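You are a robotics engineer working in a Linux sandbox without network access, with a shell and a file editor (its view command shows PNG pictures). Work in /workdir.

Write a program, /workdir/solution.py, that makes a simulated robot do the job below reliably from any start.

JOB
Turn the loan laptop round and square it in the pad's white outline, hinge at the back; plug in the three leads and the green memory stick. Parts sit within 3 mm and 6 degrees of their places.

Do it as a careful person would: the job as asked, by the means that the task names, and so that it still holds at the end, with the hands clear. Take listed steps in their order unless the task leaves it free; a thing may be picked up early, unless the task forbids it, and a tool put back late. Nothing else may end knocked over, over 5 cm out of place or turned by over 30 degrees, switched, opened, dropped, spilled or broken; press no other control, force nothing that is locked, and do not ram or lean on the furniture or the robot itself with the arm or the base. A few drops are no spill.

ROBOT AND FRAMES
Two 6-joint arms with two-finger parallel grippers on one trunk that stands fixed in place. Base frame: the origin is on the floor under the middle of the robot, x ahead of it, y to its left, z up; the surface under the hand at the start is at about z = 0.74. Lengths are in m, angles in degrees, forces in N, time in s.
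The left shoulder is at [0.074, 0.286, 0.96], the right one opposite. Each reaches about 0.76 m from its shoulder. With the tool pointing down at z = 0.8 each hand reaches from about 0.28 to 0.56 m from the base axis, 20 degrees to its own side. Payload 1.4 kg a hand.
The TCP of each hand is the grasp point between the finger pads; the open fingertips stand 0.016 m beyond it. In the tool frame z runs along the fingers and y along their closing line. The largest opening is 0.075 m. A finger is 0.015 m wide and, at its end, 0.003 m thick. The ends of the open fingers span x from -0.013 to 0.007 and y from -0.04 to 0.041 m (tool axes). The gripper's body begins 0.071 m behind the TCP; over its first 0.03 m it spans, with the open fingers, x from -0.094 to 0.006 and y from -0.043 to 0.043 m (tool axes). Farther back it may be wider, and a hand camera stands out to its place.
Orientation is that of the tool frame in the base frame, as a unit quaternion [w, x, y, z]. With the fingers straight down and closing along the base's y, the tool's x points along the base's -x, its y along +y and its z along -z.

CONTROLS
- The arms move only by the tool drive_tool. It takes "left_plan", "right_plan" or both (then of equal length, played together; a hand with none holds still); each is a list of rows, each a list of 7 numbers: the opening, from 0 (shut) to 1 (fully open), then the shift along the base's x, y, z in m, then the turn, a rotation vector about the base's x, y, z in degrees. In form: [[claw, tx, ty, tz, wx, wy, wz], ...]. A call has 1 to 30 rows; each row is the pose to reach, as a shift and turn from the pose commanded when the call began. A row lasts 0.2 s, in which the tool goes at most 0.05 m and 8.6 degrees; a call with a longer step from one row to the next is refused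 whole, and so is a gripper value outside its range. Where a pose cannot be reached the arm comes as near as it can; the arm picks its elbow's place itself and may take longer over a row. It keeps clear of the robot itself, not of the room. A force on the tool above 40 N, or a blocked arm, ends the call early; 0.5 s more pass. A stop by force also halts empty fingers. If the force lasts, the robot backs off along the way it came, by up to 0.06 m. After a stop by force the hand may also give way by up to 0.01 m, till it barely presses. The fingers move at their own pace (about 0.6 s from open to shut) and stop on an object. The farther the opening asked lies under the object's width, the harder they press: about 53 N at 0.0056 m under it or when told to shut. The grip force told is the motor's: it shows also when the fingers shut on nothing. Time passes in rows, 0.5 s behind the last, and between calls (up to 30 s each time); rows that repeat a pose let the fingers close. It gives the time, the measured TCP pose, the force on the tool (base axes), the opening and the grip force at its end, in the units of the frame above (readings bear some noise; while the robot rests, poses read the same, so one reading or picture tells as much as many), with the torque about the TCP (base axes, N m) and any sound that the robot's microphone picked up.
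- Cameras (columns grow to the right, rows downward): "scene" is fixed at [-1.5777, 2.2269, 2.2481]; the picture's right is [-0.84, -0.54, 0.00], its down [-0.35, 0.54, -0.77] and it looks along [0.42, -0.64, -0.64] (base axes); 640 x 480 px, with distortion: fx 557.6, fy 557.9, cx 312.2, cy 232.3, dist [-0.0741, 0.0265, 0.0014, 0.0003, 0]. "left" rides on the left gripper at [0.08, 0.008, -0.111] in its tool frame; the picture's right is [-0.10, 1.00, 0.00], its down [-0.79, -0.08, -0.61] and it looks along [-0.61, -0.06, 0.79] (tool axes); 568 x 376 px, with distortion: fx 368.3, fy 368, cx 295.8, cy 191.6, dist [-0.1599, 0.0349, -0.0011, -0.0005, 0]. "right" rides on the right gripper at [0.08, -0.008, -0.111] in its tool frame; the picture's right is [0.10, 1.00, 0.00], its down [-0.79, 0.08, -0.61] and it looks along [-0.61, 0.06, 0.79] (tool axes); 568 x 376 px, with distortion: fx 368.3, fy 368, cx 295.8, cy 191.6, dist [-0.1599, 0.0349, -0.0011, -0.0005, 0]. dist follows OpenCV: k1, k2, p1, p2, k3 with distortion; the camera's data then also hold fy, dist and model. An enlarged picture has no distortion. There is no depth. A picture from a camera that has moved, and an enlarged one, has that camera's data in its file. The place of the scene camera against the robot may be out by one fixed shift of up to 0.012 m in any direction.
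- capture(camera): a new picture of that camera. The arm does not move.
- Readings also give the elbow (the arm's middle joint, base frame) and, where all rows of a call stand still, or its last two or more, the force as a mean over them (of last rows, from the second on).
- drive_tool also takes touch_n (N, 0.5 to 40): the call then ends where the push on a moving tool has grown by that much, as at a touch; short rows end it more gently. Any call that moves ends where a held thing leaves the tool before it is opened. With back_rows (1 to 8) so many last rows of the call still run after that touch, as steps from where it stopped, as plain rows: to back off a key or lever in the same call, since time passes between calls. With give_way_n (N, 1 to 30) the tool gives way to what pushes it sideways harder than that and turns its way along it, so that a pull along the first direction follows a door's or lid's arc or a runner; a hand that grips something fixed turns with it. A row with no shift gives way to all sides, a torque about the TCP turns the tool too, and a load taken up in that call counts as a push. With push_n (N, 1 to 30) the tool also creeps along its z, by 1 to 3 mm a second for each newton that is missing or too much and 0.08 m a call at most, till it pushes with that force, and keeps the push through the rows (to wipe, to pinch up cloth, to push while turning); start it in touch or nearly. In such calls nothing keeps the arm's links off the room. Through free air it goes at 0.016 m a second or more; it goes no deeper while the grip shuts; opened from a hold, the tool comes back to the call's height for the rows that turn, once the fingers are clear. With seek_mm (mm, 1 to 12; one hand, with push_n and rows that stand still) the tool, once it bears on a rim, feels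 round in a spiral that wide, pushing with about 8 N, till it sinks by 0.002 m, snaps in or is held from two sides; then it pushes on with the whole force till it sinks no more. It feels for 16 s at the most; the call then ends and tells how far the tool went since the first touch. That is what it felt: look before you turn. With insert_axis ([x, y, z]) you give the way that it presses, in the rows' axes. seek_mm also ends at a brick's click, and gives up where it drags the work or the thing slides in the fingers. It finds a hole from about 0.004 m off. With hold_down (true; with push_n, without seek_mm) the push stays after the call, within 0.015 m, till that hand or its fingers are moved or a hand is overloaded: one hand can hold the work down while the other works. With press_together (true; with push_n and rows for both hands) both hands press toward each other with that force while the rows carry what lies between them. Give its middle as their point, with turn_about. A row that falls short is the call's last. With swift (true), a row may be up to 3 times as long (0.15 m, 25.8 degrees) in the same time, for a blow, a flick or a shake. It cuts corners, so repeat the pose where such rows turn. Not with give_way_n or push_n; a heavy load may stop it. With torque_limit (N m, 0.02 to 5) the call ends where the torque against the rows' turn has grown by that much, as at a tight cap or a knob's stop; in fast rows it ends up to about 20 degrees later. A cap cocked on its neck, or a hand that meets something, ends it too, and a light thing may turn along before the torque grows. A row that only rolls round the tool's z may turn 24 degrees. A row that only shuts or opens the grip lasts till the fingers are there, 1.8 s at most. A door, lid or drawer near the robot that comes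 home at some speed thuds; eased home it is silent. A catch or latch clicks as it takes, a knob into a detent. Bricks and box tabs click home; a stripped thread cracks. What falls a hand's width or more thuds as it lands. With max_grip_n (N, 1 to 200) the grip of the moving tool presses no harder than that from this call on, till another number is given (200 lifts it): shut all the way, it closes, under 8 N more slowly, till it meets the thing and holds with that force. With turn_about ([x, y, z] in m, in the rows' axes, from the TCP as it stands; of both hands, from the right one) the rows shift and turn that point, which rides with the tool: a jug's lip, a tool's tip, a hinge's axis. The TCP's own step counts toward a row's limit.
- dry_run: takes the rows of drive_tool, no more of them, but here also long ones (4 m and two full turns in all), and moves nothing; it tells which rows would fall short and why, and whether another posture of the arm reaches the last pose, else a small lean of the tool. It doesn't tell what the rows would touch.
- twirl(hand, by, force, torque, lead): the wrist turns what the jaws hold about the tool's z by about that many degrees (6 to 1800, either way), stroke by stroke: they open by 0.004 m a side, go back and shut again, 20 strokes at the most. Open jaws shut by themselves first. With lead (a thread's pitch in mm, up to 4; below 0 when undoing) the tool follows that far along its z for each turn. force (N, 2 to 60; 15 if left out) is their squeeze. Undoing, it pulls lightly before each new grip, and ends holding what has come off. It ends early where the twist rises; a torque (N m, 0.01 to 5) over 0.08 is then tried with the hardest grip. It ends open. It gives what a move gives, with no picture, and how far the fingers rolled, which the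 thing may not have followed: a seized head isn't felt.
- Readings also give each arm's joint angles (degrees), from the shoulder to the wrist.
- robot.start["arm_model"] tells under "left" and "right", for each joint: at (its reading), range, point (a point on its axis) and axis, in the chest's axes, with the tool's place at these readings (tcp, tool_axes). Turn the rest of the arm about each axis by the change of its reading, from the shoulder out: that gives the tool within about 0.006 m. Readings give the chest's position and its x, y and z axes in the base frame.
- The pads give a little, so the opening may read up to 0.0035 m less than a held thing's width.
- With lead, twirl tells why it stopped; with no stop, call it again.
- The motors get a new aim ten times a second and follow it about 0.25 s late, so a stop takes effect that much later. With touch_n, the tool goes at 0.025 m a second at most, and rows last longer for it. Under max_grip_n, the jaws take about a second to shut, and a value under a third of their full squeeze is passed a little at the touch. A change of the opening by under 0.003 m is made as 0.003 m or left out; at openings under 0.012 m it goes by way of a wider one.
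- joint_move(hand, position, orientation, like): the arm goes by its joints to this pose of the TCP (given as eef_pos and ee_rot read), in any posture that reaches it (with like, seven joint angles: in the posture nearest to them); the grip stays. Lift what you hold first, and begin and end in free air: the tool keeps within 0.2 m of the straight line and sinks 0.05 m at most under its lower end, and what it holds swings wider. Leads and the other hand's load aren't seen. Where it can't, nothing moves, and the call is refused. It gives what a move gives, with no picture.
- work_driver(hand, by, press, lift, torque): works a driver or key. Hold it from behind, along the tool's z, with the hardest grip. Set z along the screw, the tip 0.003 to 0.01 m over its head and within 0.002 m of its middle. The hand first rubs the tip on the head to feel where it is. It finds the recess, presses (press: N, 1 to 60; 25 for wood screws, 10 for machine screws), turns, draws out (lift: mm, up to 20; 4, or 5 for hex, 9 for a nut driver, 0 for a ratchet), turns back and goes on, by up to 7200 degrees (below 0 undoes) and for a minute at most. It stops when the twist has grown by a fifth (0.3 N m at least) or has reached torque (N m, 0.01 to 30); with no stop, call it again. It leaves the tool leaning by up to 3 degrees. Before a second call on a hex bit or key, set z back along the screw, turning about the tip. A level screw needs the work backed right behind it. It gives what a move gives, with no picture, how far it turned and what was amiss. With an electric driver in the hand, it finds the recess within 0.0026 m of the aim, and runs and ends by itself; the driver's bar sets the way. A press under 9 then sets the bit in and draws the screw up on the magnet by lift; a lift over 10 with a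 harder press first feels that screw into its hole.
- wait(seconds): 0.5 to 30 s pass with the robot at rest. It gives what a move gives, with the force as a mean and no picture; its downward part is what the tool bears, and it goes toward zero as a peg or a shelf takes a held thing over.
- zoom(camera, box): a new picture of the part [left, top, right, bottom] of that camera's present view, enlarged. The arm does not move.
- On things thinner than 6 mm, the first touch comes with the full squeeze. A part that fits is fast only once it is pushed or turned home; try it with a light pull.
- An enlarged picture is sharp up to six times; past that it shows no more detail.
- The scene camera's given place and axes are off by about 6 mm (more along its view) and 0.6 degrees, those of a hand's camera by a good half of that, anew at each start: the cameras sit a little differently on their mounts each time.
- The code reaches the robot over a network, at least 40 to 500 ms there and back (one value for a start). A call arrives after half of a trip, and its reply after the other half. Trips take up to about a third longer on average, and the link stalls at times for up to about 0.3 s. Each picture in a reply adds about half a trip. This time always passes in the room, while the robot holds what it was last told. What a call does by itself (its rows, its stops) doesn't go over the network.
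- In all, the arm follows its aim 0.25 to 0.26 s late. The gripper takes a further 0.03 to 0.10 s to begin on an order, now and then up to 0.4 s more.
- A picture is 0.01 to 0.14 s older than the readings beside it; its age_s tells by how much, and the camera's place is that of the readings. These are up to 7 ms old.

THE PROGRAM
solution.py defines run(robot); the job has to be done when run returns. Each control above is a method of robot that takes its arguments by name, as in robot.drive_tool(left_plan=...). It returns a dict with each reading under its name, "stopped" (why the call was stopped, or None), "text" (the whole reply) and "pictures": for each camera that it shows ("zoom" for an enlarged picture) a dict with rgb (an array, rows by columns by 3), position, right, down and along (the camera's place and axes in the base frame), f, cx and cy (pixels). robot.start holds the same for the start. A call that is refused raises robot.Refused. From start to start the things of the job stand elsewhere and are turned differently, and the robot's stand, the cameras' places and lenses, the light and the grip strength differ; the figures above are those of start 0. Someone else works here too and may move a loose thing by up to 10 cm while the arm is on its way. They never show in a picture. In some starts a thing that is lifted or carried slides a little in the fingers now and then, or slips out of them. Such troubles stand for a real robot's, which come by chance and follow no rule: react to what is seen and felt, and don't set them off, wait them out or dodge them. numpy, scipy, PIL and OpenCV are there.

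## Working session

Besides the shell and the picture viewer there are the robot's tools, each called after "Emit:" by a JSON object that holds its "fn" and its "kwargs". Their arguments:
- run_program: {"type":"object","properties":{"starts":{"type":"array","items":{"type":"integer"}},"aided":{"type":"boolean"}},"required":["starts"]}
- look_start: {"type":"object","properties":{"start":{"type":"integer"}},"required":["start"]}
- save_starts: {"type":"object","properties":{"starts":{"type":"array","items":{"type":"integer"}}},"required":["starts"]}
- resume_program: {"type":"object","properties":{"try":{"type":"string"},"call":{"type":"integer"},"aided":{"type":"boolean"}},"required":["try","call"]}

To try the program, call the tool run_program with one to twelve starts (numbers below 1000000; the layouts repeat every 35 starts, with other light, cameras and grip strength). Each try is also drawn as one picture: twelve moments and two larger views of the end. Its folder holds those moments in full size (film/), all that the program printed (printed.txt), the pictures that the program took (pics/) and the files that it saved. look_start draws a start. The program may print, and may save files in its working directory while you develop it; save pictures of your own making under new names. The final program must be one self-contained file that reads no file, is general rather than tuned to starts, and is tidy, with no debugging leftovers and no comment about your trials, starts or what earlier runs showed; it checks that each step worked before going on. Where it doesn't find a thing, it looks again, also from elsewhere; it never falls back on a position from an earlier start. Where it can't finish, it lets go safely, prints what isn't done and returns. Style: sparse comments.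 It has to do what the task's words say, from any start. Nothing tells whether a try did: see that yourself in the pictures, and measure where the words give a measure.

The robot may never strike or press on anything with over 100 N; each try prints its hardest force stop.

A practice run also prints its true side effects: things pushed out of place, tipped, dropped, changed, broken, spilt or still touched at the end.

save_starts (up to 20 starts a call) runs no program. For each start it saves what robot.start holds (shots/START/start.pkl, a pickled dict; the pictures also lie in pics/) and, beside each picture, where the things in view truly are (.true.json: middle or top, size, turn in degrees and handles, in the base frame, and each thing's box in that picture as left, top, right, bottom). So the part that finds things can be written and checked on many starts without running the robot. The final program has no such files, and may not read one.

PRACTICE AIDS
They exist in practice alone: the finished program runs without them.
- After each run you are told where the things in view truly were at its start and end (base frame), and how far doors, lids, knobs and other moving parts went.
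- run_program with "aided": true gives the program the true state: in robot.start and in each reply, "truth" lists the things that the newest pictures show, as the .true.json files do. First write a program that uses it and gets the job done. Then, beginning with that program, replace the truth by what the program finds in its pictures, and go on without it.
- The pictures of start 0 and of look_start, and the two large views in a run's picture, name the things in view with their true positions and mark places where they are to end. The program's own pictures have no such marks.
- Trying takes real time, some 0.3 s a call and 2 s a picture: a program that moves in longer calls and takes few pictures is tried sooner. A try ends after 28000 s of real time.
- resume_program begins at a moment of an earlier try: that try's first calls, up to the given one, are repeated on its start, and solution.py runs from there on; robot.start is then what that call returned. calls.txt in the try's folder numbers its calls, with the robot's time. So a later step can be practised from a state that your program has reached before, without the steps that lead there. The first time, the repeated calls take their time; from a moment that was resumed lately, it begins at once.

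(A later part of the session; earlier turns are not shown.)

```bash
cd /workdir && cat sh; cat tools/dbg.py | head -150; cat tools/full.py; ls runs 2>/dev/null | tail -5; ls
```

```text
#!/bin/bash
# sh RUN [from] [count]
f=$(ls /workdir/runs/$1/trace.txt 2>/dev/null || ls /workdir/runs/$1/printed.txt)
sed 's/array(//g; s/\])/]/g; s/  */ /g' $f | grep -v "^SNAP" | grep -v "${4:- look }" | tail -n +${2:-1} | head -${3:-60} | cut -c1-170


import pickle, time, os
np.set_printoptions(precision=1, suppress=True, linewidth=200)
LOG = []
class Spy:
    def __init__(s, robot): s._r = robot; s.start = robot.start; s.Refused = robot.Refused; s.n = 0; s.truth = {}; s.w = None; LOG.append(('start', None, robot.start))
    def __getattr__(s, name):
        if name.startswith('__'): raise AttributeError(name)
        def call(**kw):
            r = getattr(s._r, name)(**kw); s.n += 1
            for t in r.get('truth') or []: s.truth[t['name']] = t
            LOG.append((name, kw, r)); return r
        return call
def trace(*a):
    with open('trace.txt', 'a') as f: print(*a, file=f)
def dump(): pickle.dump(LOG, open('log.pkl', 'wb'))
def mm(v): return np.round(np.asarray(v)*1000, 1)
def snap(robot, name, b, w, **extra):
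    pickle.dump(dict(start=robot.start, n=robot.n, truth=robot.truth, x=w.x, P=w.P, reply=b.reply, extra=extra, parts=[(p.pose, p.grasp, p.home) for p in w.parts], sighted=[a.hand for a in w.sighted],
                     arms=[(a.aim, a.claw, w.seen_at[a]) for a in b.arms]), open(f'snap_{name}.pkl', 'wb'))
    trace('SNAP', name, robot.n)
def restore(robot, path):
    s = pickle.load(open(path, 'rb')); robot.start = s['start']; robot.n = s['n']; robot.truth = s['truth']
    b = Body(robot); w = World(b); e = Eyes(b, w); w.x[:len(s['x'])] = s['x']; w.P[:len(s['x']), :len(s['x'])] = s['P']; w.found = True; b.take(s['reply'])
    for a, (aim, claw, seen) in zip(b.arms, s['arms']): a.aim, a.claw, w.seen_at[a] = aim, claw, seen
    for p, st in zip(w.parts, s.get('parts', [])): p.pose, p.grasp, p.home = st
    w.sighted = {a for a in b.arms if a.hand in s.get('sighted', [])}
    LOG[0] = ('start', path, s['start'])
    return b, w, e, s['extra']
def origin(w): return np.r_[np.round((w.x[:2]-[0.02, 0.045])/0.05)*0.05+[0.02, 0.045], 0.741]
def lapt(robot, w):
    t = robot.truth.get('loan laptop')
    return (mm(t['centre'][:2]-origin(w)[:2]), t['yaw']+90) if t else None
def run(robot):
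    robot = Spy(robot)
    try: go(robot)
    finally: dump(); save_fits()

NAMES = ('black power plug', 'yellow network plug', 'white screen plug', 'green memory stick')
def draw_part(im,v,part,pose,z=1,col=(0,0,255),o=(0,0)):
    p,R=pose; P=part.silhouette((v.p-p)@R)[0]; P=np.vstack([P,[0,part.half[1]+part.nose,0]])
    for u in v.project(p+P@R.T): cv2.circle(im,tuple(np.round(((u-o+0.5)*z-0.5)*16).astype(int)),20,col,-1,cv2.LINE_AA,4)
FITS = []
def trace_fits(robot):
    fit = Part.fit
    def f(s, view, pose, sigma, *a, **k):
        r = fit(s, view, pose, sigma, *a, **k)
        if not view.dist.any():
            im = (255*(view.rgb[:, :, ::-1]/255.)**0.7).astype(np.uint8).copy(); draw_part(im, view, s, pose, col=(255, 200, 0)); draw_part(im, view, s, r[0])
            for u in [view.project(from_laptop(view.laptop, s.port))]: cv2.drawMarker(im, tuple(int(k) for k in u), (0, 255, 0), 0, 14)
            d = mm((r[0][0]-pose[0])@pose[1]); im = im[::-1, ::-1].copy(); cv2.putText(im, f'{robot.n} {r[1]:.2f} {d}', (3, 18), 0, 0.6, (0, 255, 255), 2); FITS.append(im)
            trace('     fit', robot.n, s.colour, round(r[1], 2), d, rvec(pose[1].T@r[0][1])/DEG)
        return r
    Part.fit = f
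def save_fits():
    for k in range(0, len(FITS), 20):
        ims = [cv2.resize(i, (426, 282), interpolation=cv2.INTER_AREA) for i in FITS[k:k+20]]; ims += [ims[0]*0]*(-len(ims) % 4)
        cv2.imwrite(f'fits{k//20}.png', np.vstack([np.hstack(ims[i:i+4]) for i in range(0, len(ims), 4)]))
def tru(robot, w, part):
    t = robot.truth.get(NAMES[w.parts.index(part)])
    if not t: return None
    c = np.array(t['centre'])-origin(w); R = rz(t['yaw']*DEG)
    return mm(c-R[:, 1]*(part.nose-0.01*part.corded)/2), t['yaw'], t.get('tilt')
def sounds(b): return [v for k, v in b.reply.items() if 'sound' in k or 'heard' in k] + [l for l in b.reply['text'].split('\n') if 'click' in l or 'thud' in l]
def go(robot, job=None):
    job = job or Job(robot); w, b, g = job.world, job.body, job.plugger; f = g.fetcher; A = b.right; trace_fits(robot)
    def wrap_(obj, name, before=None, after=None):
        fn = getattr(obj, name)
        def call(*a, **k):
            before and before(*a, **k)
            r = fn(*a, **k)
            after and after(r, *a, **k)
            return r
        setattr(obj, name, call)
    def P(*a): trace(robot.n, *a)
    def lap(): return f'lap {mm(w.laptop[:2])} {w.laptop[2]/DEG:.1f} true {lapt(robot, w)}'
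    st = dict(presses=[], strokes=0, picks=0, scans=0)
    def count(k): st[k] += 1
    wrap_(job.pusher, 'stroke', None, lambda r, arm, k, l: (count('strokes'), P('stroke', arm.hand, k, mm(l), r)))
    wrap_(job.eyes, 'look', None, lambda v, arm: P('  look', arm.hand, int(v.sound), int(v.placed), len(v.ports), lap()))
    wrap_(job.eyes, 'look_over', None, lambda r, *a: (count('scans'), P('scan', mm(r[0].p), round(float(a[1] @ r[1] / a[1].sum()), 2))))
    def plug0(part): P('=====', part.name); snap(robot, f'plug_{part.colour}_{job.tries[part]}', b, w)
    wrap_(g, 'plug', plug0)
    wrap_(f, 'hover', None, lambda r, part, pose: P('hover', mm(pose[0]), r and (mm(r[0]), round(yaw_of(r[1])/DEG)), tru(robot, w, part), f.grip and (round(f.grip.tilt/DEG), round(f.grip.roll/DEG), f.grip.by_ends)))
    wrap_(f, 'take', None, lambda r, part, pose: (count('picks'), P('take', r, A.gap, mm(w.tip(A)), 'miss', mm(w.tip(A) - f.grip.at(pose)[0]))))
    wrap_(f, 'gauge', None, lambda r, part: P('gauged', mm(part.pose[0]), tru(robot, w, part)))
    def held(v, part):
        P('   held', mm(part.pose[0]), tru(robot, w, part), 'nose', mm(g.nose(part)))
        if -0.04 < g.nose(part)[1] < -0.02 and STUDY:
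            pose = f.held(part); z = job.eyes.close_up(v, pose[0], 0.028); PAIRS.append((robot.n, part.colour, z.p, z.R, pose))
            part.fit(z, pose, np.array([0.0001, 0.003, 0.003, 4 * DEG, 0.1 * DEG, 0.1 * DEG]), (0.004, 0.002, 0.001, 0.0006), True)
    wrap_(f, 'look', None, held)
    wrap_(f, 'creep', None, lambda r, q, *a: [P('     creep', mm(g.nose(p)), mm(g.bearing(p))) for p in w.parts if p.grasp])
    wrap_(g, 'line_up', None, lambda r, part, aside: P('lined', mm(aside), mm(g.nose(part)), 'twist', round(part.twist/DEG), 'q', A.q/DEG))
    wrap_(g, 'squeeze', None, lambda r, q, part, F, **k: (F and st.update(F=F), P('   F', F, mm(g.nose(part)), A.force, b.left.force, sounds(b))))
    wrap_(g, 'press', None, lambda r, part, aside, **k: (st['presses'].append(f"{part.colour[0]}{st['F']}{'+' if b.snapped else '-'}"), P('PRESS', part.colour, 'IN' if b.snapped else 'MISS', mm(r), mm(g.nose(part)))))
    wrap_(g, 'seen_home', None, lambda r, part, v: P('seen_home', part.colour, r, tru(robot, w, part)))
    wrap_(b, 'take', None, lambda r, reply: (reply.get('heard') not in (None, 'snap') or reply.get('stopped')) and P('!!!', reply.get('heard'), reply.get('stopped')))
    wrap_(g, 'free_hands', lambda: P('TROUBLE'))
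    job.run(); pickle.dump(PAIRS, open('pairs.pkl', 'wb'))
    print('END', lap(), [int(p.home) for p in w.parts], round(b.reply['clock']), 's', robot.n, 'calls', ' '.join(st['presses']), 'strokes', st['strokes'], 'picks', st['picks'], 'scans', st['scans'])
STUDY = True; PAIRS = []
def resumed(robot, path):
    s = pickle.load(open(path, 'rb')); robot.start = s['start']; robot.n = s['n']; robot.truth = s['truth']
    job = Job(robot); b, w = job.body, job.world; w.x[:] = s['x']; w.P[:] = s['P']; w.found = job.begun = True; b.take(s['reply'])
    for a, (aim, claw, seen) in zip(b.arms, s['arms']): a.aim, a.claw, w.seen_at[a] = aim, claw, seen
    for p, st in zip(w.parts, s['parts']): p.pose, p.grasp, p.home = st
    w.sighted = {a for a in b.arms if a.hand in s['sighted']}
    LOG[0] = ('start', path, s['start'])
    square = job.square
    def first(within): job.square = square
    job.square = first
    return job
027_start48
027_start51
027_start58
027_start73
027_start99
__pycache__
build
mk
pics
py
runs
sh
shots
solution.py
src
start0
tools
view
```

```bash
cd /workdir && cat src/b_view.py
```

```text
PAD_LOW, PAD_HIGH = np.array([-0.18, -0.225]), np.array([0.24, 0.375])
OUTLINE = np.array([0.116, 0.167])
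HALF = np.array([0.11, 0.161])
LID, FEET, FILLET = 0.0265, 0.0028, 0.004
TABLE = -0.001


def disk(r):
    return cv2.getStructuringElement(cv2.MORPH_ELLIPSE, (2 * r + 1, 2 * r + 1))


def finger_mask(hand, claw, shape):
    c = claw
    near = [(293 - 93 * c, 148 + 4 * c), (298 - 86 * c, 170), (298 - 86 * c, 376), (150 - 40 * c, 376),
            (195 - 133 * c, 300), (272 - 95 * c, 195)]
    far = [(297 + 96 * c, 148 - 8 * c), (292 + 98 * c, 170), (300 + 112 * c, 376), (420 + 100 * c, 376),
           (402 + 158 * c, 320), (385 + 135 * c, 272 - 17 * c), (315 + 105 * c, 192 - 22 * c)]
    mask = np.zeros(shape, np.uint8)
    for outline in (np.array(near, float), np.array(far, float)):
        if hand == 'right':
            outline[:, 0] = 588 - outline[:, 0]
        cv2.fillPoly(mask, [outline.round().astype(np.int32)], 1)
    mask[318:, int(130 - 130 * c):int(490 + 80 * c)] = 1
    return cv2.dilate(mask, disk(15)) > 0


class View:
    """A hand camera's picture; p and R are the camera's place in the pad's frame."""

    def __init__(self, picture, arm, whole=None):
        self.arm, self.q = arm, arm.q.copy()
        self.rgb = picture['rgb'].astype(np.float32)
        self.f = np.array([picture['f'], picture.get('fy', picture['f'])])
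        self.c = np.array([picture['cx'], picture['cy']])
        self.dist = np.array(picture.get('dist', np.zeros(5)), float)
        tcp, R = arm.chain(arm.q)[:2]
        self.mount = R.T @ (picture['position'] - tcp)
        self.mount_axes = R.T @ rmat(rvec(np.column_stack([picture[k] for k in ('right', 'down', 'along')])))
        self.p, self.R, self.laptop, self.boxes, self.ports = np.zeros(3), np.eye(3), np.zeros(3), [], {}
        shape = self.rgb.shape[:2]
        if whole is None:
            self.free = ~finger_mask(arm.hand, min(1.0, arm.gap / OPENING), shape)
        else:
            grid = np.stack(np.meshgrid(np.arange(shape[1]), np.arange(shape[0])), -1)
            self.free = whole.inside(whole.free, whole.pixels(self.rays(grid)))
        self.free[:3] = self.free[-3:] = self.free[:, :3] = self.free[:, -3:] = False
        self.soft = cv2.GaussianBlur(self.rgb, (0, 0), 1.2) + 1
        self.hue = np.log(self.soft[..., 2] / self.soft[..., 0])
        lit = self.free & (self.soft[..., 1] > 20)
        self.grey_hue, self.pad_hue = self.hues(self.hue[lit]) if whole is None else (whole.grey_hue, whole.pad_hue)
        self.blue = lit & (self.hue > (self.grey_hue + self.pad_hue) / 2 + 0.04) & (self.hue < self.pad_hue + 0.3)
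        self.warm = self.rgb[..., 0] - self.rgb[..., 2] * np.exp(-self.pad_hue)
        self.lum = self.rgb.mean(2)
        self.level = np.median(self.lum[self.blue]) if self.blue.sum() > 500 else 0.5 * np.median(self.lum[lit])
        self.yellow = self.rgb[..., 0] - self.rgb[..., 2] * np.exp(-self.grey_hue)
        self.tint = self.level * np.log((self.rgb[..., 0] + 3) / (self.rgb[..., 2] + 3))

    @staticmethod
    def hues(hue):
        """Blue-to-red ratios (as logarithms) of the grey things and of the pad."""
        split, grey, pad = -0.03, -0.27, 0.21
        for _ in range(4):
            low, high = hue[(hue < split) & (hue > split - 0.45)], hue[(hue > split) & (hue < split + 0.45)]
            if len(low) > 2000:
                grey = np.median(low)
            pad = np.median(high) if len(high) > 2000 else grey + 0.48
            split = np.clip((grey + pad) / 2, -0.2, 0.15)
        return grey, pad

    def pixels(self, Q):
        z = np.maximum(Q[..., 2], 1e-3)
        x, y = Q[..., 0] / z, Q[..., 1] / z
        k1, k2, p1, p2, k3 = self.dist
        r2 = np.minimum(x * x + y * y, 2.0)
        k = 1 + r2 * (k1 + r2 * (k2 + r2 * k3))
        return np.stack([x * k + 2 * p1 * x * y + p2 * (r2 + 2 * x * x),
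                         y * k + p1 * (r2 + 2 * y * y) + 2 * p2 * x * y], -1) * self.f + self.c

    def project(self, P):
        return self.pixels((P - self.p) @ self.R)

    def rays(self, uv):
        d = (np.asarray(uv, float) - self.c) / self.f
        x, y = d[..., 0], d[..., 1]
        k1, k2, p1, p2, k3 = self.dist
        for _ in range(10 if self.dist.any() else 0):
            r2 = x * x + y * y
            k = 1 + r2 * (k1 + r2 * (k2 + r2 * k3))
            x, y = ((d[..., 0] - 2 * p1 * x * y - p2 * (r2 + 2 * x * x)) / k,
                    (d[..., 1] - p1 * (r2 + 2 * y * y) - 2 * p2 * x * y) / k)
        return np.stack([x, y, np.ones_like(x)], -1)

    def behind(self, P, z=0.0):
        """Where the lines of sight through P reach the height z."""
        return self.p + (P - self.p) * ((z - self.p[2]) / np.minimum(P[..., 2] - self.p[2], -1e-3))[..., None]

    @staticmethod
    def sample(image, uv):
        return map_coordinates(image, [uv[..., 1], uv[..., 0]], order=1, cval=0.0)

    @staticmethod
    def inside(mask, uv):
        u, (h, w) = np.round(uv).astype(int), mask.shape
        ok = (u[..., 0] >= 0) & (u[..., 0] < w) & (u[..., 1] >= 0) & (u[..., 1] < h)
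        return ok & mask[u[..., 1].clip(0, h - 1), u[..., 0].clip(0, w - 1)]

    def shows(self, P):
        return self.inside(self.free, self.project(P)) & ((P - self.p) @ self.R[:, 2] > 0.03) & ~self.blocked(P)

    def blocked(self, P):
        return np.any([np.zeros(P.shape[:-1])] + [hidden_by_box(self.p, P, *box) for box in self.boxes], 0)

    def cover(self, a, b, radius):
        """Rule out the part of the picture that a rod from a to b hides."""
        mask = np.zeros(self.free.shape, np.uint8)
        for P in np.linspace(a, b, 12):
            Q = (P - self.p) @ self.R
            if Q[2] > 0.03 and norm(Q[:2]) < 1.6 * Q[2]:
                cv2.circle(mask, tuple(int(u) for u in self.pixels(Q)), int(self.f[0] * radius / Q[2]), 1, -1)
        self.free &= mask == 0
        self.blue &= self.free

    def across(self, P, T, N):
        """Pixels of edge points, the directions along and across the edge, and pixels per metre across."""
        uv = self.project(P)
        along = unit(self.project(P + 1e-4 * T) - uv)
        normal = along[:, ::-1] * [1, -1]
        scale = ((self.project(P + 1e-4 * N) - uv) * normal).sum(1) / 1e-4
        return uv, along, normal * np.where(scale < 0, -1, 1)[:, None], np.abs(scale)

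    def profiles(self, image, uv, along, normal, reach):
        steps = np.arange(-2 * reach - 20, 2 * reach + 21) / 2
        S = uv[:, None] + steps[None, :, None] * normal[:, None]
        return steps, sum(self.sample(image, S + j * along[:, None]) for j in range(-2, 3)) / 5

    def probe(self, P, T, N, image, reach, ridge=False):
        """The strongest falling edge (or bright ridge) across each model point."""
        uv, along, normal, scale = self.across(P, T, N)
        steps, profile = self.profiles(image, uv, along, normal, reach)
        if ridge:
            response, width = np.zeros_like(profile), 0.0018 * scale
            for low, high, sigma in ((-1, 1.6, 2.6), (1.6, 2.6, 4.2), (2.6, 3.8, 6.4), (3.8, np.inf, 9.0)):
                i = (width > low) & (width <= high)
                response[i] = -2 * sigma ** 2 * gaussian_filter1d(profile[i], sigma, order=2, mode='nearest')
        else:
            response = -5.5 * gaussian_filter1d(profile, 2.2, order=1, mode='nearest')
        offset, strength = peaks(steps, response, reach)
        hit = uv + offset[:, None] * normal
        strength *= self.inside(self.free, hit + 3 * normal) & self.inside(self.free, hit - 3 * normal)
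        return hit, normal, scale, strength


def peaks(steps, response, reach):
    """Place and height of each row's best peak within reach; the height is 0 where there is none."""
    weight = np.where(np.abs(steps) <= reach, 1 - 0.4 * (steps / reach) ** 2, 0)
    i, row = (response * weight).argmax(1).clip(1, len(steps) - 2), np.arange(len(response))
    for _ in range(2):
        here = response[row, i]
        i = (i + (response[row, i + 1] > here) * 1 - (response[row, i - 1] > here) * 1).clip(1, len(steps) - 2)
    a, b, c = response[row, i - 1], response[row, i], response[row, i + 1]
    offset = steps[i] + 0.25 * (c - a) / np.maximum(2 * b - a - c, 1e-6)
    found = (b >= a) & (b >= c) & (np.abs(offset) < reach)
    return np.where(found, offset, 0), np.where(found, b, 0)


def best_match(image, template):
    """The score of the template's best place in the image, and that place from the image's middle."""
    score = cv2.matchTemplate(image.astype(np.float32), template.astype(np.float32), cv2.TM_CCOEFF_NORMED)
    j, i = np.add(np.unravel_index(score[1:-1, 1:-1].argmax(), score[1:-1, 1:-1].shape), 1)
    place = [k - (len(line) - 1) / 2 + (line[k + 1] - line[k - 1]) / max(4 * line[k] - 2 * line[k - 1] - 2 * line[k + 1], 1e-6)
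             for k, line in ((i, score[j]), (j, score[:, i]))]
    return score[j, i], np.array(place)


def fingertip_pixel(view):
    """Where the picture shows the tip of the shut fingers against a plain ground, or None."""
    u, v = np.meshgrid(np.arange(-14, 15), np.arange(-6, 17))
    template = np.tanh(np.maximum(0.94 * (np.abs(u) - 4.2 - 0.35 * v), -v))
    x, y = view.pixels((FINGERTIP - view.mount) @ view.mount_axes).astype(int)
    score, place = best_match(view.lum[y - 26:y + 37, x - 34:x + 35], template)
    return place + [x, y] if score > 0.95 and view.arm.gap < 0.001 else None


def edge(a, b, normal, step):
    """Points, tangents and outward normals along a straight edge."""
    a, b = np.array(a, float), np.array(b, float)
    n = max(2, int(norm(b - a) / step))
    return np.stack([a + (b - a) * ((np.arange(n) + 0.5) / n)[:, None], np.tile(unit(b - a), (n, 1)),
                     np.tile(np.array(normal, float), (n, 1))])


def frame(low, high, margin, step):
    (x0, y0), (x1, y1), m = low, high, margin
    return np.hstack([edge((x0, y0 + m, 0), (x0, y1 - m, 0), -EX, step), edge((x1, y0 + m, 0), (x1, y1 - m, 0), EX, step),
                      edge((x0 + m, y0, 0), (x1 - m, y0, 0), -EY, step), edge((x0 + m, y1, 0), (x1 - m, y1, 0), EY, step)])


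PAD_EDGE = frame(PAD_LOW, PAD_HIGH, 0.01, 0.007)
PAD_LINE = frame(-OUTLINE, OUTLINE, 0.012, 0.005)
LABEL_EDGE = frame((-0.09, -0.14), (-0.06, -0.07), 0.003, 0.005) + np.array([LID * EZ, 0 * EZ, 0 * EZ])[:, None]
HINGE_EDGE = edge((0.1046, -0.115, LID - 0.0012), (0.1046, 0.115, LID - 0.0012), EX, 0.007)
RIM, LINE, TOP, HINGE, LABEL, FOOT, PORT = range(7)
WEIGHT = np.array([0.2, 0.2, 0.2, 0.2, 0.2, 0.05, 8.0])


def from_laptop(pose, P):
    return P @ rz(pose[2]).T + [pose[0], pose[1], 0]


def to_laptop(pose, P):
    return (P - [pose[0], pose[1], 0]) @ rz(pose[2])


def on_pad(P, margin=0.0):
    return ((P[..., :2] > PAD_LOW + margin) & (P[..., :2] < PAD_HIGH - margin)).all(-1)


def near_line(view, P, pixels):
    return np.abs((np.abs(P[:, :2]) - OUTLINE).max(1)) < 0.0025 + pixels * norm(P - view.p, axis=1) / view.f[0]


def hidden_by_box(camera, P, middle, R, half):
    Q = (P - middle) @ R
    d = (camera - middle) @ R - Q
    d[np.abs(d) < 1e-9] = 1e-9
    a, b = (-half - Q) / d, (half - Q) / d
    return np.maximum(np.minimum(a, b).max(-1), 0) < np.maximum(a, b).min(-1)


def laptop_box(pose):
    return np.r_[pose[:2], 0], rz(pose[2]), np.r_[HALF + 0.003, LID]


def laptop_edges(camera):
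    """The shut laptop's edges, by kind, for a camera at this place in the laptop's frame."""
    a = np.linspace(0, np.pi / 2, 8)
    section = np.vstack([[0, FEET], np.column_stack([FILLET * (np.cos(a) - 1), LID + FILLET * (np.sin(a) - 1)])])
    edges = [(HINGE, HINGE_EDGE), (LABEL, LABEL_EDGE)]
    for axis, sign in ((0, -1), (0, 1), (1, -1), (1, 1)):
        out, along, span = sign * np.eye(3)[axis], np.eye(3)[1 - axis], HALF[1 - axis] - 0.011
        i = ((HALF[axis] + section[:, 0] - camera @ out) / (camera[2] - section[:, 1])).argmax()
        middle = out * (HALF[axis] + section[i, 0]) + section[i, 1] * EZ
        beside_hinge = (axis, sign) == (0, 1) and i > 0
        for u0, u1 in ((-span, -0.13), (0.13, span)) if beside_hinge else ((-span, span),):
            edges.append((TOP if i else FOOT, edge(middle + u0 * along, middle + u1 * along, out, 0.005)))
    return edges


def marks_in_view(view, pose):
    """The edges that this view should show: kind, points in their own frame, and in the pad's with their directions."""
    for kind, (P, T, N) in [(RIM, PAD_EDGE), (LINE, PAD_LINE)] + laptop_edges(to_laptop(pose, view.p)):
        W, group = P, (np.abs(N[:, 1]) > 0.5) + 2 * (kind > LINE)
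        if kind > LINE:
            W, T, N = from_laptop(pose, P), T @ rz(pose[2]).T, N @ rz(pose[2]).T
        seen = view.shows(W) & (np.abs((unit(np.cross(T, view.p - W)) * N).sum(1)) > 0.27) & (unit(view.p - W)[:, 2] > 0.15)
        if kind <= LINE:
            seen &= ~hidden_by_box(view.p, W, *laptop_box(pose))
        elif kind in (TOP, FOOT):
            ground = view.behind(W)
            seen &= on_pad(ground, 0.008) & ~near_line(view, ground + 0.002 * N, 4)
        yield kind, group[seen], P[seen], W[seen], T[seen], N[seen]


def match_marks(view, pose, reach):
    """Pair the edges with the picture. Groups: the pad's edges across x and y, then the laptop's."""
    parts = []
    for kind, group, P, W, T, N in marks_in_view(view, pose):
        image, least = {RIM: (view.warm, 0.2), LINE: (view.lum, 0.25), TOP: (view.warm, 0.12), FOOT: (view.tint, 0.1),
                        HINGE: (view.lum, 0.25), LABEL: (view.yellow, 0.2)}[kind]
        hit, normal, scale, strength = view.probe(W, T, -N if kind == RIM else N, image, reach, kind == LINE)
        found = strength > least * view.level
        if kind == LINE:
            aside = (0.003 * scale + 4)[:, None] * normal
            found &= view.inside(view.blue, hit + aside) | view.inside(view.blue, hit - aside)
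        elif kind == HINGE:
            found &= view.sample(view.lum, hit + 2 * normal) < 0.65 * view.sample(view.lum, hit - 4 * normal)
            found &= ~view.inside(view.blue, hit - 4 * normal)
        elif kind != LABEL:
            found &= view.inside(view.blue, hit + 4.5 * normal)
        if kind in (TOP, FOOT):
            found &= ~near_line(view, view.behind(view.p + view.rays(hit) @ view.R.T), 2)
        parts.append((P, hit, normal, found, np.full(len(P), kind), group))
    return [np.concatenate(column) for column in zip(*parts)]


def pad_guesses(view, span, tilt):
    """Camera poses round the present one that explain the blue pad and its white line, best first."""
    blue = cv2.morphologyEx(view.blue.astype(np.uint8), cv2.MORPH_OPEN, disk(1))
    _, labels, stats, _ = cv2.connectedComponentsWithStats(blue)
    blue = (stats[:, 4] > 150)[labels] & (labels > 0)
    if blue.sum() < 2000:
        return []
    full = cv2.morphologyEx(blue.astype(np.uint8), cv2.MORPH_CLOSE, disk(8))
    red = cv2.GaussianBlur(view.rgb[..., 0], (0, 0), 0.8)
    ridge = cv2.morphologyEx(red, cv2.MORPH_TOPHAT, disk(8))
    clear = cv2.erode(view.free.astype(np.uint8), disk(5), borderValue=0) > 0

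    def pick(mask, count):
        y, x = np.nonzero(mask)
        return np.column_stack([x, y])[np.linspace(0, len(x) - 1, min(count, len(x))).astype(int)]

    line = pick((full > 0) & (ridge > 0.45 * (red - ridge) + 8) & view.free, 200)
    rim, inner = pick((full > cv2.erode(full, disk(1))) & clear, 300), pick(blue, 200)
    gy, gx = np.gradient(cv2.GaussianBlur(full.astype(np.float32), (0, 0), 2.5))
    out = -unit(np.column_stack([gx[rim[:, 1], rim[:, 0]], gy[rim[:, 1], rim[:, 0]]]))
    rays, cuts, rows = view.rays(np.vstack([line, rim, inner])), np.cumsum([len(line), len(rim)]), np.arange(len(rim))

    def flat(rays, x):
        r, p = rays @ (rmat(x[3:]) @ view.R).T, view.p + x[:3]
        return p[:2] + r[:, :2] * p[2] / np.maximum(-r[:, 2:], 0.05)

    at, aside, beyond = (flat(view.rays(rim + d), np.zeros(6)) for d in (0, out[:, ::-1] * [1, -1], out))
    normal = unit(aside - at)[:, ::-1] * [1, -1]
    normal *= np.sign((normal * (beyond - at)).sum(1))[:, None]
    axis = np.abs(normal).argmax(1)
    side, square = np.where(normal[rows, axis] > 0, PAD_HIGH[axis], PAD_LOW[axis]), np.abs(normal).max(1) > 0.92

    def misses(x, shift=np.zeros(2)):
        on_line, on_rim, within = (g + shift[..., None, :] for g in np.split(flat(rays, x), cuts))
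        d = np.abs(on_line) - OUTLINE
        past = np.maximum(PAD_LOW - on_rim, on_rim - PAD_HIGH)[..., rows, 1 - axis] > 0.03
        return (np.where(d.max(-1) > 0, norm(np.maximum(d, 0), axis=-1), d.max(-1)),
                np.where(square & ~past, on_rim[..., rows, axis] - side, 1.0),
                np.maximum(np.maximum(PAD_LOW - within, within - PAD_HIGH).max(-1), 0))

    def score(d, scale):
        a, b, c = (1 / (1 + (e / scale) ** 2) for e in d)
        return 1.5 * a.sum(-1) + b.sum(-1) + 3 * (c - 1).sum(-1)

    steps = np.arange(-span, span + 1e-6, 0.02)
    shifts = np.stack(np.meshgrid(steps, steps), -1).reshape(-1, 2)
    sigma, guesses = np.array([span, span, 0.012, tilt, tilt, tilt]), []
    for turn in np.vstack([np.zeros(3), tilt * np.eye(3), -tilt * np.eye(3)]):
        scores = score(misses(np.r_[0, 0, 0, turn], shifts), 0.02)
        for _ in range(2):
            x = np.r_[shifts[scores.argmax()], 0, turn]
            scores[norm(shifts - x[:2], axis=1) < 0.05] = -np.inf
            for scale in (0.025, 0.02, 0.015, 0.01, 0.007, 0.005, 0.004, 0.003):
                r, J = linearise(lambda y: np.concatenate(misses(y)), x, 1e-5)
                w = 0.05 / (1 + (r / scale) ** 2) ** 2 / scale ** 2 * (np.abs(J).max(1) < 50)
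                x = x - np.linalg.solve(J.T @ (J * w[:, None]) + np.diag(sigma ** -2), J.T @ (w * r) + x / sigma ** 2)
            guesses.append((score(misses(x), 0.004) - 3 * ((x / sigma)[2:] ** 2).sum(), x))
    best = []
    for _, x in sorted(guesses, key=lambda guess: -guess[0]):
        if all(norm(x[:3] - other[:3]) + 0.4 * norm(x[3:] - other[3:]) > 0.015 for other in best):
            best.append(x)
    return best[:3]


def linearise(function, x, step=1e-6):
    r = function(x)
    return r, np.column_stack([(function(x + step * e) - r) / step for e in np.eye(len(x))])


def laptop_guesses(view):
    """Poses (but for half a turn) at which the laptop would hide what is missing of the blue, best first."""
    cell, n = 0.004, 225
    steps = (np.arange(n) - n // 2) * cell
    middle = (PAD_LOW + PAD_HIGH) / 2
    P = np.stack(np.broadcast_arrays(middle[0] + steps[None], middle[1] + steps[:, None], LID / 2), -1)
    uv, seen = view.project(P), view.shows(P)
    blue = view.inside(cv2.morphologyEx(view.blue.astype(np.uint8), cv2.MORPH_CLOSE, disk(4)) > 0, uv) & seen
    evidence = ((seen & ~blue & on_pad(view.behind(P), 0.01)) - 1.5 * blue).astype(np.float32)
    found = []
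    for angle in np.arange(0, 180, 2.5):
        M = cv2.getRotationMatrix2D((n // 2, n // 2), angle, 1)
        turned = cv2.warpAffine(evidence, M, (n, n))
        inner, outer = (cv2.boxFilter(turned, -1, tuple(int(k) * 2 + 1 for k in (HALF + m) / cell), normalize=False,
                                      borderType=cv2.BORDER_CONSTANT) for m in (0.004, 0.03))
        _, top, _, at = cv2.minMaxLoc(1.5 * inner - 0.5 * outer)
        place = middle + (cv2.invertAffineTransform(M) @ [*at, 1] - n // 2) * cell
        found.append((top, np.r_[place, angle * DEG]))
    best = []
    for top, pose in sorted(found, key=lambda item: -item[0]):
        if top > 300 and all(abs(wrap(2 * (pose[2] - other[2]))) > 20 * DEG for other in best):
            best.append(pose)
    return best[:2]
```

```bash
cd /workdir && ./sh 027_start51 1 400 'creep\|   F \|  fit' | grep -n "TROUBLE\|=====\|stroke" | head -40; cat runs/027_start51/printed.txt | head -20; for s in 44 48 51 58 73 99 102 115; do echo $s; grep "fit" runs/027_start$s/trace.txt | awk '{print}' | sed 's/  */ /g' | head -40 | cut -c1-80 | awk 'NR%1==0' > /tmp/fit$s.txt; done; cat /tmp/fit58.txt
```

```text
3:14 stroke left 0 156.0 True
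5:22 stroke left 46 156.0 True
7:31 stroke right 79 104.0 True
9:40 stroke left 82 156.0 True
11:48 stroke left 48 27.1 True
13:62 stroke right 76 9.8 True
15:76 stroke right 78 3.8 True
17:89 stroke left 51 7.7 True
19:105 stroke right 58 2.2 True
22:111 ===== black power lead
24:117 TROUBLE
26:122 ===== black power lead
28:128 TROUBLE
30:133 ===== black power lead
32:138 TROUBLE
34:143 ===== black power lead
36:149 TROUBLE
38:154 ===== yellow network lead
68:205 ===== white screen lead
99:254 ===== green memory stick
Trouble: a move ended early: left hand out of reach, approached as far as the arm can
Trouble: a move ended early: left hand out of reach, approached as far as the arm can
Trouble: a move ended early: left hand out of reach, approached as far as the arm can
Trouble: a move ended early: left hand out of reach, approached as far as the arm can
Not done: the black power lead is not plugged in.
END lap [ 0.  -0.6] 0.1 true (array([-0., -1.]), 0.0) [0, 1, 1, 1] 494 s 333 calls y15+ w9+ g9+ strokes 9 picks 4 scans 4
44
48
51
58
73
99
102
115
 fit 124 black 0.88 [-0.1 0.6 -0.1] [-0. -0. -0.5]
 fit 131 black 0.0 [ 0. -0.1 -0. ] [-0. -0. -0.]
 fit 135 black 1.0 [-0. 0.3 1. ] [0.3 0. 0. ]
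 fit 160 black 0.77 [-0.4 0.5 -0.1] [-0.1 0.5 0.3]
 fit 174 yellow 1.0 [-0.1 -0.2 0.3] [ 0.1 -0.1 -0.1]
 fit 181 yellow 1.0 [-0. -0.5 -0. ] [ 0. -0. 0.]
 fit 185 yellow 1.0 [-0. -0.1 0.1] [ 0.6 -0. 0. ]
 fit 207 yellow 0.92 [-0.2 0.4 -0.2] [0.1 0.6 1.4]
 fit 221 white 0.91 [-0.1 -0.1 0.6] [-0.1 -0.2 0.1]
 fit 228 white 1.0 [-0. 0.5 0. ] [-0. -0. 0.]
 fit 232 white 1.0 [-0. 0. 0.2] [ 0.3 -0. 0. ]
 fit 258 white 0.99 [ 0.1 0.4 -0. ] [-0.5 -0.3 -0. ]
 fit 273 green 0.85 [ 0.3 -0.4 -0.7] [-0. -0.2 -0.2]
 fit 287 green 0.99 [-0.2 -0.1 0.3] [ 0.6 0.1 -0.2]
 fit 294 green 0.97 [-0. -0.2 0.2] [ 0.4 -0. -0. ]
 fit 298 green 1.0 [-0. 0.2 0.1] [ 0.1 -0. 0. ]
 fit 324 green 0.99 [-0.1 -0.6 -0. ] [1.2 0.3 0.1]
 fit 334 black 0.56 [ 1.6 -0.3 0.1] [-0.5 -0. 2.1]
 fit 335 yellow 0.99 [1.5 0.1 0. ] [0.1 0. 1.3]
 fit 336 white 0.81 [ 1. -1.4 -0.1] [-0.2 -0. -0.4]
 fit 337 green 0.84 [ 0.9 -1.1 -0.1] [-0. -0. 0.]
```

```bash
cd /workdir && for s in 44 48 51 58 73 99 102 115; do echo "== $s"; grep -B0 -A1 "held" runs/027_start$s/trace.txt | grep " fit" | sed 's/  */ /g' | cut -c1-70 | paste - - ; done
```

```text
== 44
 fit 98 black 1.0 [-0. -1. -0.1] [-0. -0. 0.]	 fit 102 black 1.0 [-0. 0.2 0.3] [ 0.1 -0. 0. ]
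 fit 154 yellow 1.0 [-0. -0.8 -0. ] [-0. -0. 0.]	 fit 158 yellow 1.0 [0. 0. 0.1] [ 0.2 0. -0. ]
 fit 201 white 1.0 [-0. -0.3 -0. ] [-0. -0. 0.]	 fit 205 white 0.92 [-0. 0.5 1.1] [ 0.4 -0. 0. ]
 fit 260 green 0.68 [ 0. -0.5 0.1] [ 0.1 -0. 0. ]	 fit 264 green 1.0 [-0. -0.2 0.1] [ 0.7 -0. 0. ]
== 48
 fit 122 black 1.0 [ 0. -2.6 -0.3] [-0.1 -0. 0. ]	 fit 126 black 0.27 [0. 0.5 1.8] [ 0.6 -0. 0. ]
 fit 178 yellow 1.0 [-0. -0.9 -0.1] [-0. -0. 0.]	 fit 182 yellow 1.0 [ 0. -1. -2.] [ 0. 0. -0.]
 fit 230 white 1.0 [-0. -1.8 -0.1] [-0.1 -0. 0. ]	 fit 234 white 1.0 [-0. 0.1 -0. ] [-0.5 -0. 0. ]
 fit 283 green 1.0 [-0. -1.4 0.1] [ 0.2 -0. 0. ]	 fit 287 green 1.0 [ 0. 0.2 -0.1] [ 0.2 -0. 0. ]
== 51
 fit 175 yellow 1.0 [ 0. -0.7 -0. ] [ 0.1 -0. -0. ]	 fit 179 yellow 1.0 [0. 0.1 0.4] [ 0.6 -0. -0. ]
 fit 226 white 0.15 [0. 1.5 0.1] [-0. -0. 0.]	 fit 230 white 1.0 [-0. 0.2 0.2] [-0.1 -0. 0. ]
 fit 289 green 1.0 [ 0. -0.7 0.1] [ 0.3 -0. 0. ]	 fit 293 green 1.0 [0. 0.3 0.1] [ 0.2 -0. 0. ]
== 58
 fit 131 black 0.0 [ 0. -0.1 -0. ] [-0. -0. -0.]	 fit 135 black 1.0 [-0. 0.3 1. ] [0.3 0. 0. ]
 fit 181 yellow 1.0 [-0. -0.5 -0. ] [ 0. -0. 0.]	 fit 185 yellow 1.0 [-0. -0.1 0.1] [ 0.6 -0. 0. ]
 fit 228 white 1.0 [-0. 0.5 0. ] [-0. -0. 0.]	 fit 232 white 1.0 [-0. 0. 0.2] [ 0.3 -0. 0. ]
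 fit 294 green 0.97 [-0. -0.2 0.2] [ 0.4 -0. -0. ]	 fit 298 green 1.0 [-0. 0.2 0.1] [ 0.1 -0. 0. ]
== 73
 fit 146 yellow 1.0 [ 0. -0.9 -0. ] [ 0. 0. -0.]	 fit 150 yellow 1.0 [0. 0.1 0.1] [-0.1 0. -0. ]
 fit 198 white 0.92 [0. 0.7 0. ] [-0. 0. -0.]	 fit 202 white 1.0 [0. 0.3 0.1] [-0.7 0. -0. ]
 fit 283 green 0.94 [-0. -0.7 0.1] [ 0.3 0. -0. ]	 fit 441 green 1.0 [-0. -1.7 0.1] [ 0.4 0. -0. ]
 fit 445 green 1.0 [0. 0.2 0.1] [ 0.1 -0. 0. ]	
== 99
 fit 117 black 0.91 [-0. -0.5 -0.1] [-0. 0. -0.]	 fit 121 black 0.55 [0. 0.1 0.2] [ 0.1 -0. -0. ]
 fit 173 yellow 1.0 [ 0. -0.6 -0. ] [ 0. 0. -0.]	 fit 177 yellow 1.0 [ 0. -0.2 0.1] [ 0.8 0. -0. ]
 fit 226 white 0.92 [-0. -0. -0.] [-0. -0. 0.]	 fit 230 white 1.0 [-0. -0.1 0.1] [ 0.5 -0. 0. ]
 fit 276 green 1.0 [0. 0.3 0.1] [ 0.3 -0. 0. ]	 fit 280 green 0.88 [0. 0.3 0.5] [ 0.2 -0. 0. ]
== 102
 fit 99 black 1.0 [ 0. -0.9 -0.4] [-0. -0. 0.]	 fit 103 black 0.55 [-0. -0.1 -0.1] [-0. 0. -0.]
 fit 155 yellow 1.0 [0. 1.9 0.1] [ 0.1 0. -0. ]	 fit 159 yellow 1.0 [ 0. -0.2 0. ] [ 0.7 0. -0. ]
 fit 187 yellow 1.0 [ 0. -0.3 -0.1] [ 0.7 0. -0. ]	 fit 233 white 0.77 [0. 0.5 0. ] [ 0. -0. 0.]
 fit 237 white 1.0 [-0. 0.1 1. ] [ 1.7 -0. 0. ]	 fit 285 green 1.0 [-0. -0.2 0.2] [ 0.4 0. -0. ]
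 fit 289 green 1.0 [-0. 0.1 0.3] [ 0.3 0. -0. ]	
== 115
 fit 100 black 0.91 [ 0. -0.2 -0. ] [-0. 0. -0.]	 fit 104 black 0.91 [-0. 0.1 0.2] [ 0.1 0. -0. ]
 fit 156 yellow 1.0 [0. 1.1 0. ] [ 0. -0. 0.]	 fit 160 yellow 1.0 [ 0. -0.4 -0.2] [ 0.4 -0. 0. ]
 fit 210 white 0.69 [-0. -0.5 -0. ] [-0. -0. 0.]	 fit 214 white 0.69 [-0. -0.1 0. ] [ 0.3 -0. 0. ]
 fit 277 green 0.97 [-0. -0.2 0.2] [ 0.4 -0. 0. ]	 fit 281 green 1.0 [-0. -0.3 -0.2] [ 0.1 -0. 0. ]
```

```bash
cd /workdir && ./sh 027_start73 1 400 'creep\|   F \|  fit' | sed -n 14,110p | cut -c1-150
```

```text
75 stroke right 6 2.2 True
78 look right 1 1 0 lap [-0.2 -0.8] 0.1 true ([-0., 0.], 0.0)
81 look right 1 1 0 lap [-0.2 -0.5] -0.0 true ([-0., 0.], 0.0)
81 ===== black power lead
84 look left 1 1 0 lap [ 0.2 -0.5] -0.1 true ([-0., 0.], 0.0)
87 TROUBLE
92 look right 1 1 0 lap [ 0.1 -0.3] -0.1 true ([-0., 0.], 0.0)
92 ===== black power lead
95 look left 1 1 0 lap [ 0.2 -0.3] -0.1 true ([-0., 0.], 0.0)
98 TROUBLE
103 look right 1 1 0 lap [ 0.1 -0.3] -0.1 true ([-0., 0.], 0.0)
103 ===== black power lead
106 look left 1 1 0 lap [ 0.1 -0.3] -0.1 true ([-0., 0.], 0.0)
109 TROUBLE
114 look right 1 1 0 lap [ 0. -0.3] -0.1 true ([-0., 0.], 0.0)
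114 ===== black power lead
117 look left 1 1 0 lap [ 0.1 -0.3] -0.1 true ([-0., 0.], 0.0)
120 TROUBLE
125 look right 1 1 0 lap [ 0. -0.3] -0.1 true ([-0., 0.], 0.0)
125 ===== yellow network lead
128 look left 1 1 0 lap [-0. -0.2] -0.1 true ([-0., 0.], 0.0)
135 look right 1 1 0 lap [-0.2 -0.2] -0.1 true ([-0., 0.], 0.0)
135 scan [-132.9 -293.7 286.2] 0.68
138 look right 1 1 0 lap [-0.4 -0.2] -0.1 true ([-0., 0.], 0.0)
 fit 139 yellow 0.96 [-0.1 -0. 0.3] [ 0. 0. -0.6]
139 hover [ 65.6 -344.9 4.1] ([ 61.1, -341.8, 4. ], -8) ([ 63.8, -343.5, 5. ], -8.0, 90) (30, 0, False)
144 take True 0.0142 [ 60.9 -347.9 -1. ] miss [ 0.6 -1.1 1. ]
145 look right 1 1 0 lap [-0.4 -0.2] -0.1 true ([-0., 0.], 0.0)
145 held [ 61.8 -341.9 4. ] ([ 63.8, -343.5, 5. ], -8.0, 90) nose [ 37.3 -152.8 -5.6]
 fit 146 yellow 1.0 [ 0. -0.9 -0. ] [ 0. 0. -0.]
146 gauged [ 62.3 -342. 5. ] ([ 63.8, -343.5, 5. ], -8.0, 90)
149 look right 1 1 2 lap [-0.6 0.4] -0.1 true ([-0., 0.], 0.0)
149 held [ 26.4 -216.5 9. ] ([ 28. , -219.5, 8. ], 0.0, 90) nose [ -1.3 -28.6 -3. ]
 fit 150 yellow 1.0 [0. 0.1 0.1] [-0.1 0. -0. ]
156 look right 1 1 3 lap [-0.6 0.2] -0.0 true ([-0., 0.], 0.0)
156 held [ 27.7 -195.9 12.6] ([ 28. , -198.5, 13. ], 0.0, 90) nose [-1.6 -7.2 1.7]
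164 lined [0. 0.] [-1.9 1.1 -1.2] twist 0 q [ 15.7 38.3 106.1 22.5 60.4 -74.4]
165 F 2 [0.9 4.1 0.7] [-0.3 -1.3 0.2] [1.3 0.7 1.8] []
166 F 2 [0.4 5.2 0.1] [ 0.5 -2.3 1.4] [1.6 1.4 2.1] []
167 F 4 [0.3 7.8 0.7] [-1.4 -4.3 0.3] [-0.2 1. 0.6] []
168 F 6 [ 0.1 10.7 0.7] [-2.8 -7.1 1.2] [0.7 4.8 1.3] []
169 F 9 [ 0.3 13.6 1. ] [-2.5 -9.7 1.7] [1. 7.1 3.9] []
170 F 12 [ 0.5 19.3 1.4] [ -2.4 -13. 0.2] [0.6 8.9 6.5] ['snap']
171 F 0 [ 0.4 14.9 1. ] [ 0.1 -0.6 0.9] [-0.8 1.8 2.4] []
171 PRESS yellow IN [0.4 1. ] [ 0.4 14.9 1. ]
176 look right 1 1 3 lap [-0.2 -1.1] -0.1 true ([-0., 0.], 0.0)
 fit 177 yellow 0.99 [-0.4 0.8 -0.1] [-0.1 0.4 0.4]
177 seen_home yellow True ([ 30. , -176.5, 11. ], 0.0, 90)
177 ===== white screen lead
180 look left 1 1 0 lap [-0.2 -1.1] -0.1 true ([-0., 0.], 0.0)
187 look right 1 1 0 lap [ 0. -0.9] -0.1 true ([-0., 0.], 0.0)
187 scan [-116.4 -196.7 291.5] 0.69
190 look right 1 1 2 lap [-0. -1.] -0.1 true ([-0., 0.], 0.0)
 fit 191 white 0.82 [ 0.4 0.2 -0.2] [-0.1 -0.1 -3.4]
191 hover [ -38.2 -301.3 3.9] ([ -41.1, -298.3, 3.6], -2) ([ -39.9, -298.3, 4. ], -2.0, 90) (22, 0, False)
196 take True 0.013 [ -42.6 -303.4 -2.2] miss [-1.3 -0. -0.9]
197 look right 1 1 1 lap [-0.2 -0.6] -0.1 true ([-0., 0.], 0.0)
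197 held [ -42.5 -298.3 3.6] ([ -40.9, -298.3, 4. ], -2.0, 90) nose [ -18. -115.4 -6.1]
 fit 198 white 0.92 [0. 0.7 0. ] [-0. 0. -0.]
198 gauged [ -41.3 -297.9 4. ] ([ -40.9, -298.3, 4. ], -2.0, 90)
201 look right 1 1 1 lap [-0.3 -0.4] -0.0 true ([-0., 0.], 0.0)
201 held [ -24.2 -210.7 11.1] ([ -24. , -212.3, 11. ], 0.0, 90) nose [ -2.3 -28.4 0.1]
 fit 202 white 1.0 [0. 0.3 0.1] [-0.7 0. -0. ]
208 look right 1 1 2 lap [-0.3 -0.5] -0.0 true ([-0., 0.], 0.0)
208 held [ -23. -189.7 14. ] ([ -23. , -190.2, 14. ], 0.0, 90) nose [-0.8 -7. 3. ]
217 lined [0. 0.] [ 0.5 1.1 -0.3] twist 0 q [ 22.9 31.1 117.1 18.3 69.1 -67.1]
218 F 2 [ 1. 1.7 -0.3] [-0.5 -2.7 3.4] [1. 1.2 0.6] []
219 F 2 [ 0.7 2. -0.4] [-2.6 -4.6 4.4] [0.4 1.7 0.1] []
220 F 2 [ 0.7 2.1 -0.4] [-1.2 -4.6 3.6] [0.1 0.8 0.6] []
221 F 2 [ 0.7 2.2 -0.4] [-1.7 -3.6 3.8] [0.8 2.2 1.8] []
222 F 2 [ 0.6 2.5 -0.3] [-0.8 -4.3 4. ] [0.7 1.8 0.7] []
223 F 4 [ 0.6 3.8 -0.4] [-1.9 -7.5 4.7] [-1. 2.4 0.7] []
224 F 6 [0.7 5.4 0. ] [-3.1 -8.5 4.4] [-0.4 3.5 1.7] []
225 F 9 [1.3 8.9 0.2] [ -1.6 -10. 3.8] [0.9 6. 3.9] ['snap']
226 F 0 [1.1 6.1 0.4] [-0.2 -1.8 1.9] [1.5 0.8 4.6] []
226 PRESS white IN [0.6 0.9] [1.1 6.1 0.4]
231 look right 1 1 2 lap [ 0.2 -1.4] -0.0 true ([-0., -1.], 0.0)
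 fit 232 white 0.96 [-0.2 -0.1 0. ] [-0.3 -0.5 0.1]
232 seen_home white True ([ -21. , -177.2, 11. ], 0.0, 90)
232 ===== green memory stick
235 look left 1 1 0 lap [ 0.2 -1.4] -0.0 true ([-0., -1.], 0.0)
242 look right 1 1 0 lap [ 0.1 -1.4] -0.0 true ([-0., -1.], 0.0)
242 scan [-133.1 -444.4 290.9] 0.64
245 look right 1 1 0 lap [-2.5 0.6] -179.7 true ([-0., -1.], 0.0)
245 hover [-144.4 -310.7 3.8] None ([-166.7, -357. , 4. ], 3.0, 90) (22, 0, False)
250 look right 1 1 0 lap [-2.5 0.6] -179.7 true ([-0., -1.], 0.0)
250 scan [-171.3 -407.2 289.6] 0.49
253 look right 0 0 0 lap [-2.5 0.6] -179.7 true ([-0., -1.], 0.0)
253 hover [-167.8 -356.3 3.2] None ([-166.7, -357. , 4. ], 3.0, 90) (-25, 0, True)
258 look right 0 0 0 lap [-2.5 0.6] -179.7 true ([-0., -1.], 0.0)
258 scan [-161.7 -306.2 299.6] 0.52
261 look right 0 0 0 lap [-2.5 0.6] -179.7 true ([-0., -1.], 0.0)
 fit 262 green 0.86 [ 0.9 -0.1 -0.2] [ 0. -0.1 0.2]
262 hover [-167.8 -358.3 3.6] ([-167.7, -357.4, 2.7], 2) ([-166.7, -357. , 4. ], 3.0, 90) (-25, 0, True)
267 take True 0.0519 [-167.2 -353.9 2.2] miss [ 0.8 -1.5 4.5]
275 look right 0 1 0 lap [-2.6 0.6] -179.7 true ([-0., -1.], 0.0)
 fit 276 green 1.0 [-0.2 -0.4 0.4] [ 0.5 0.1 -0.1]
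```

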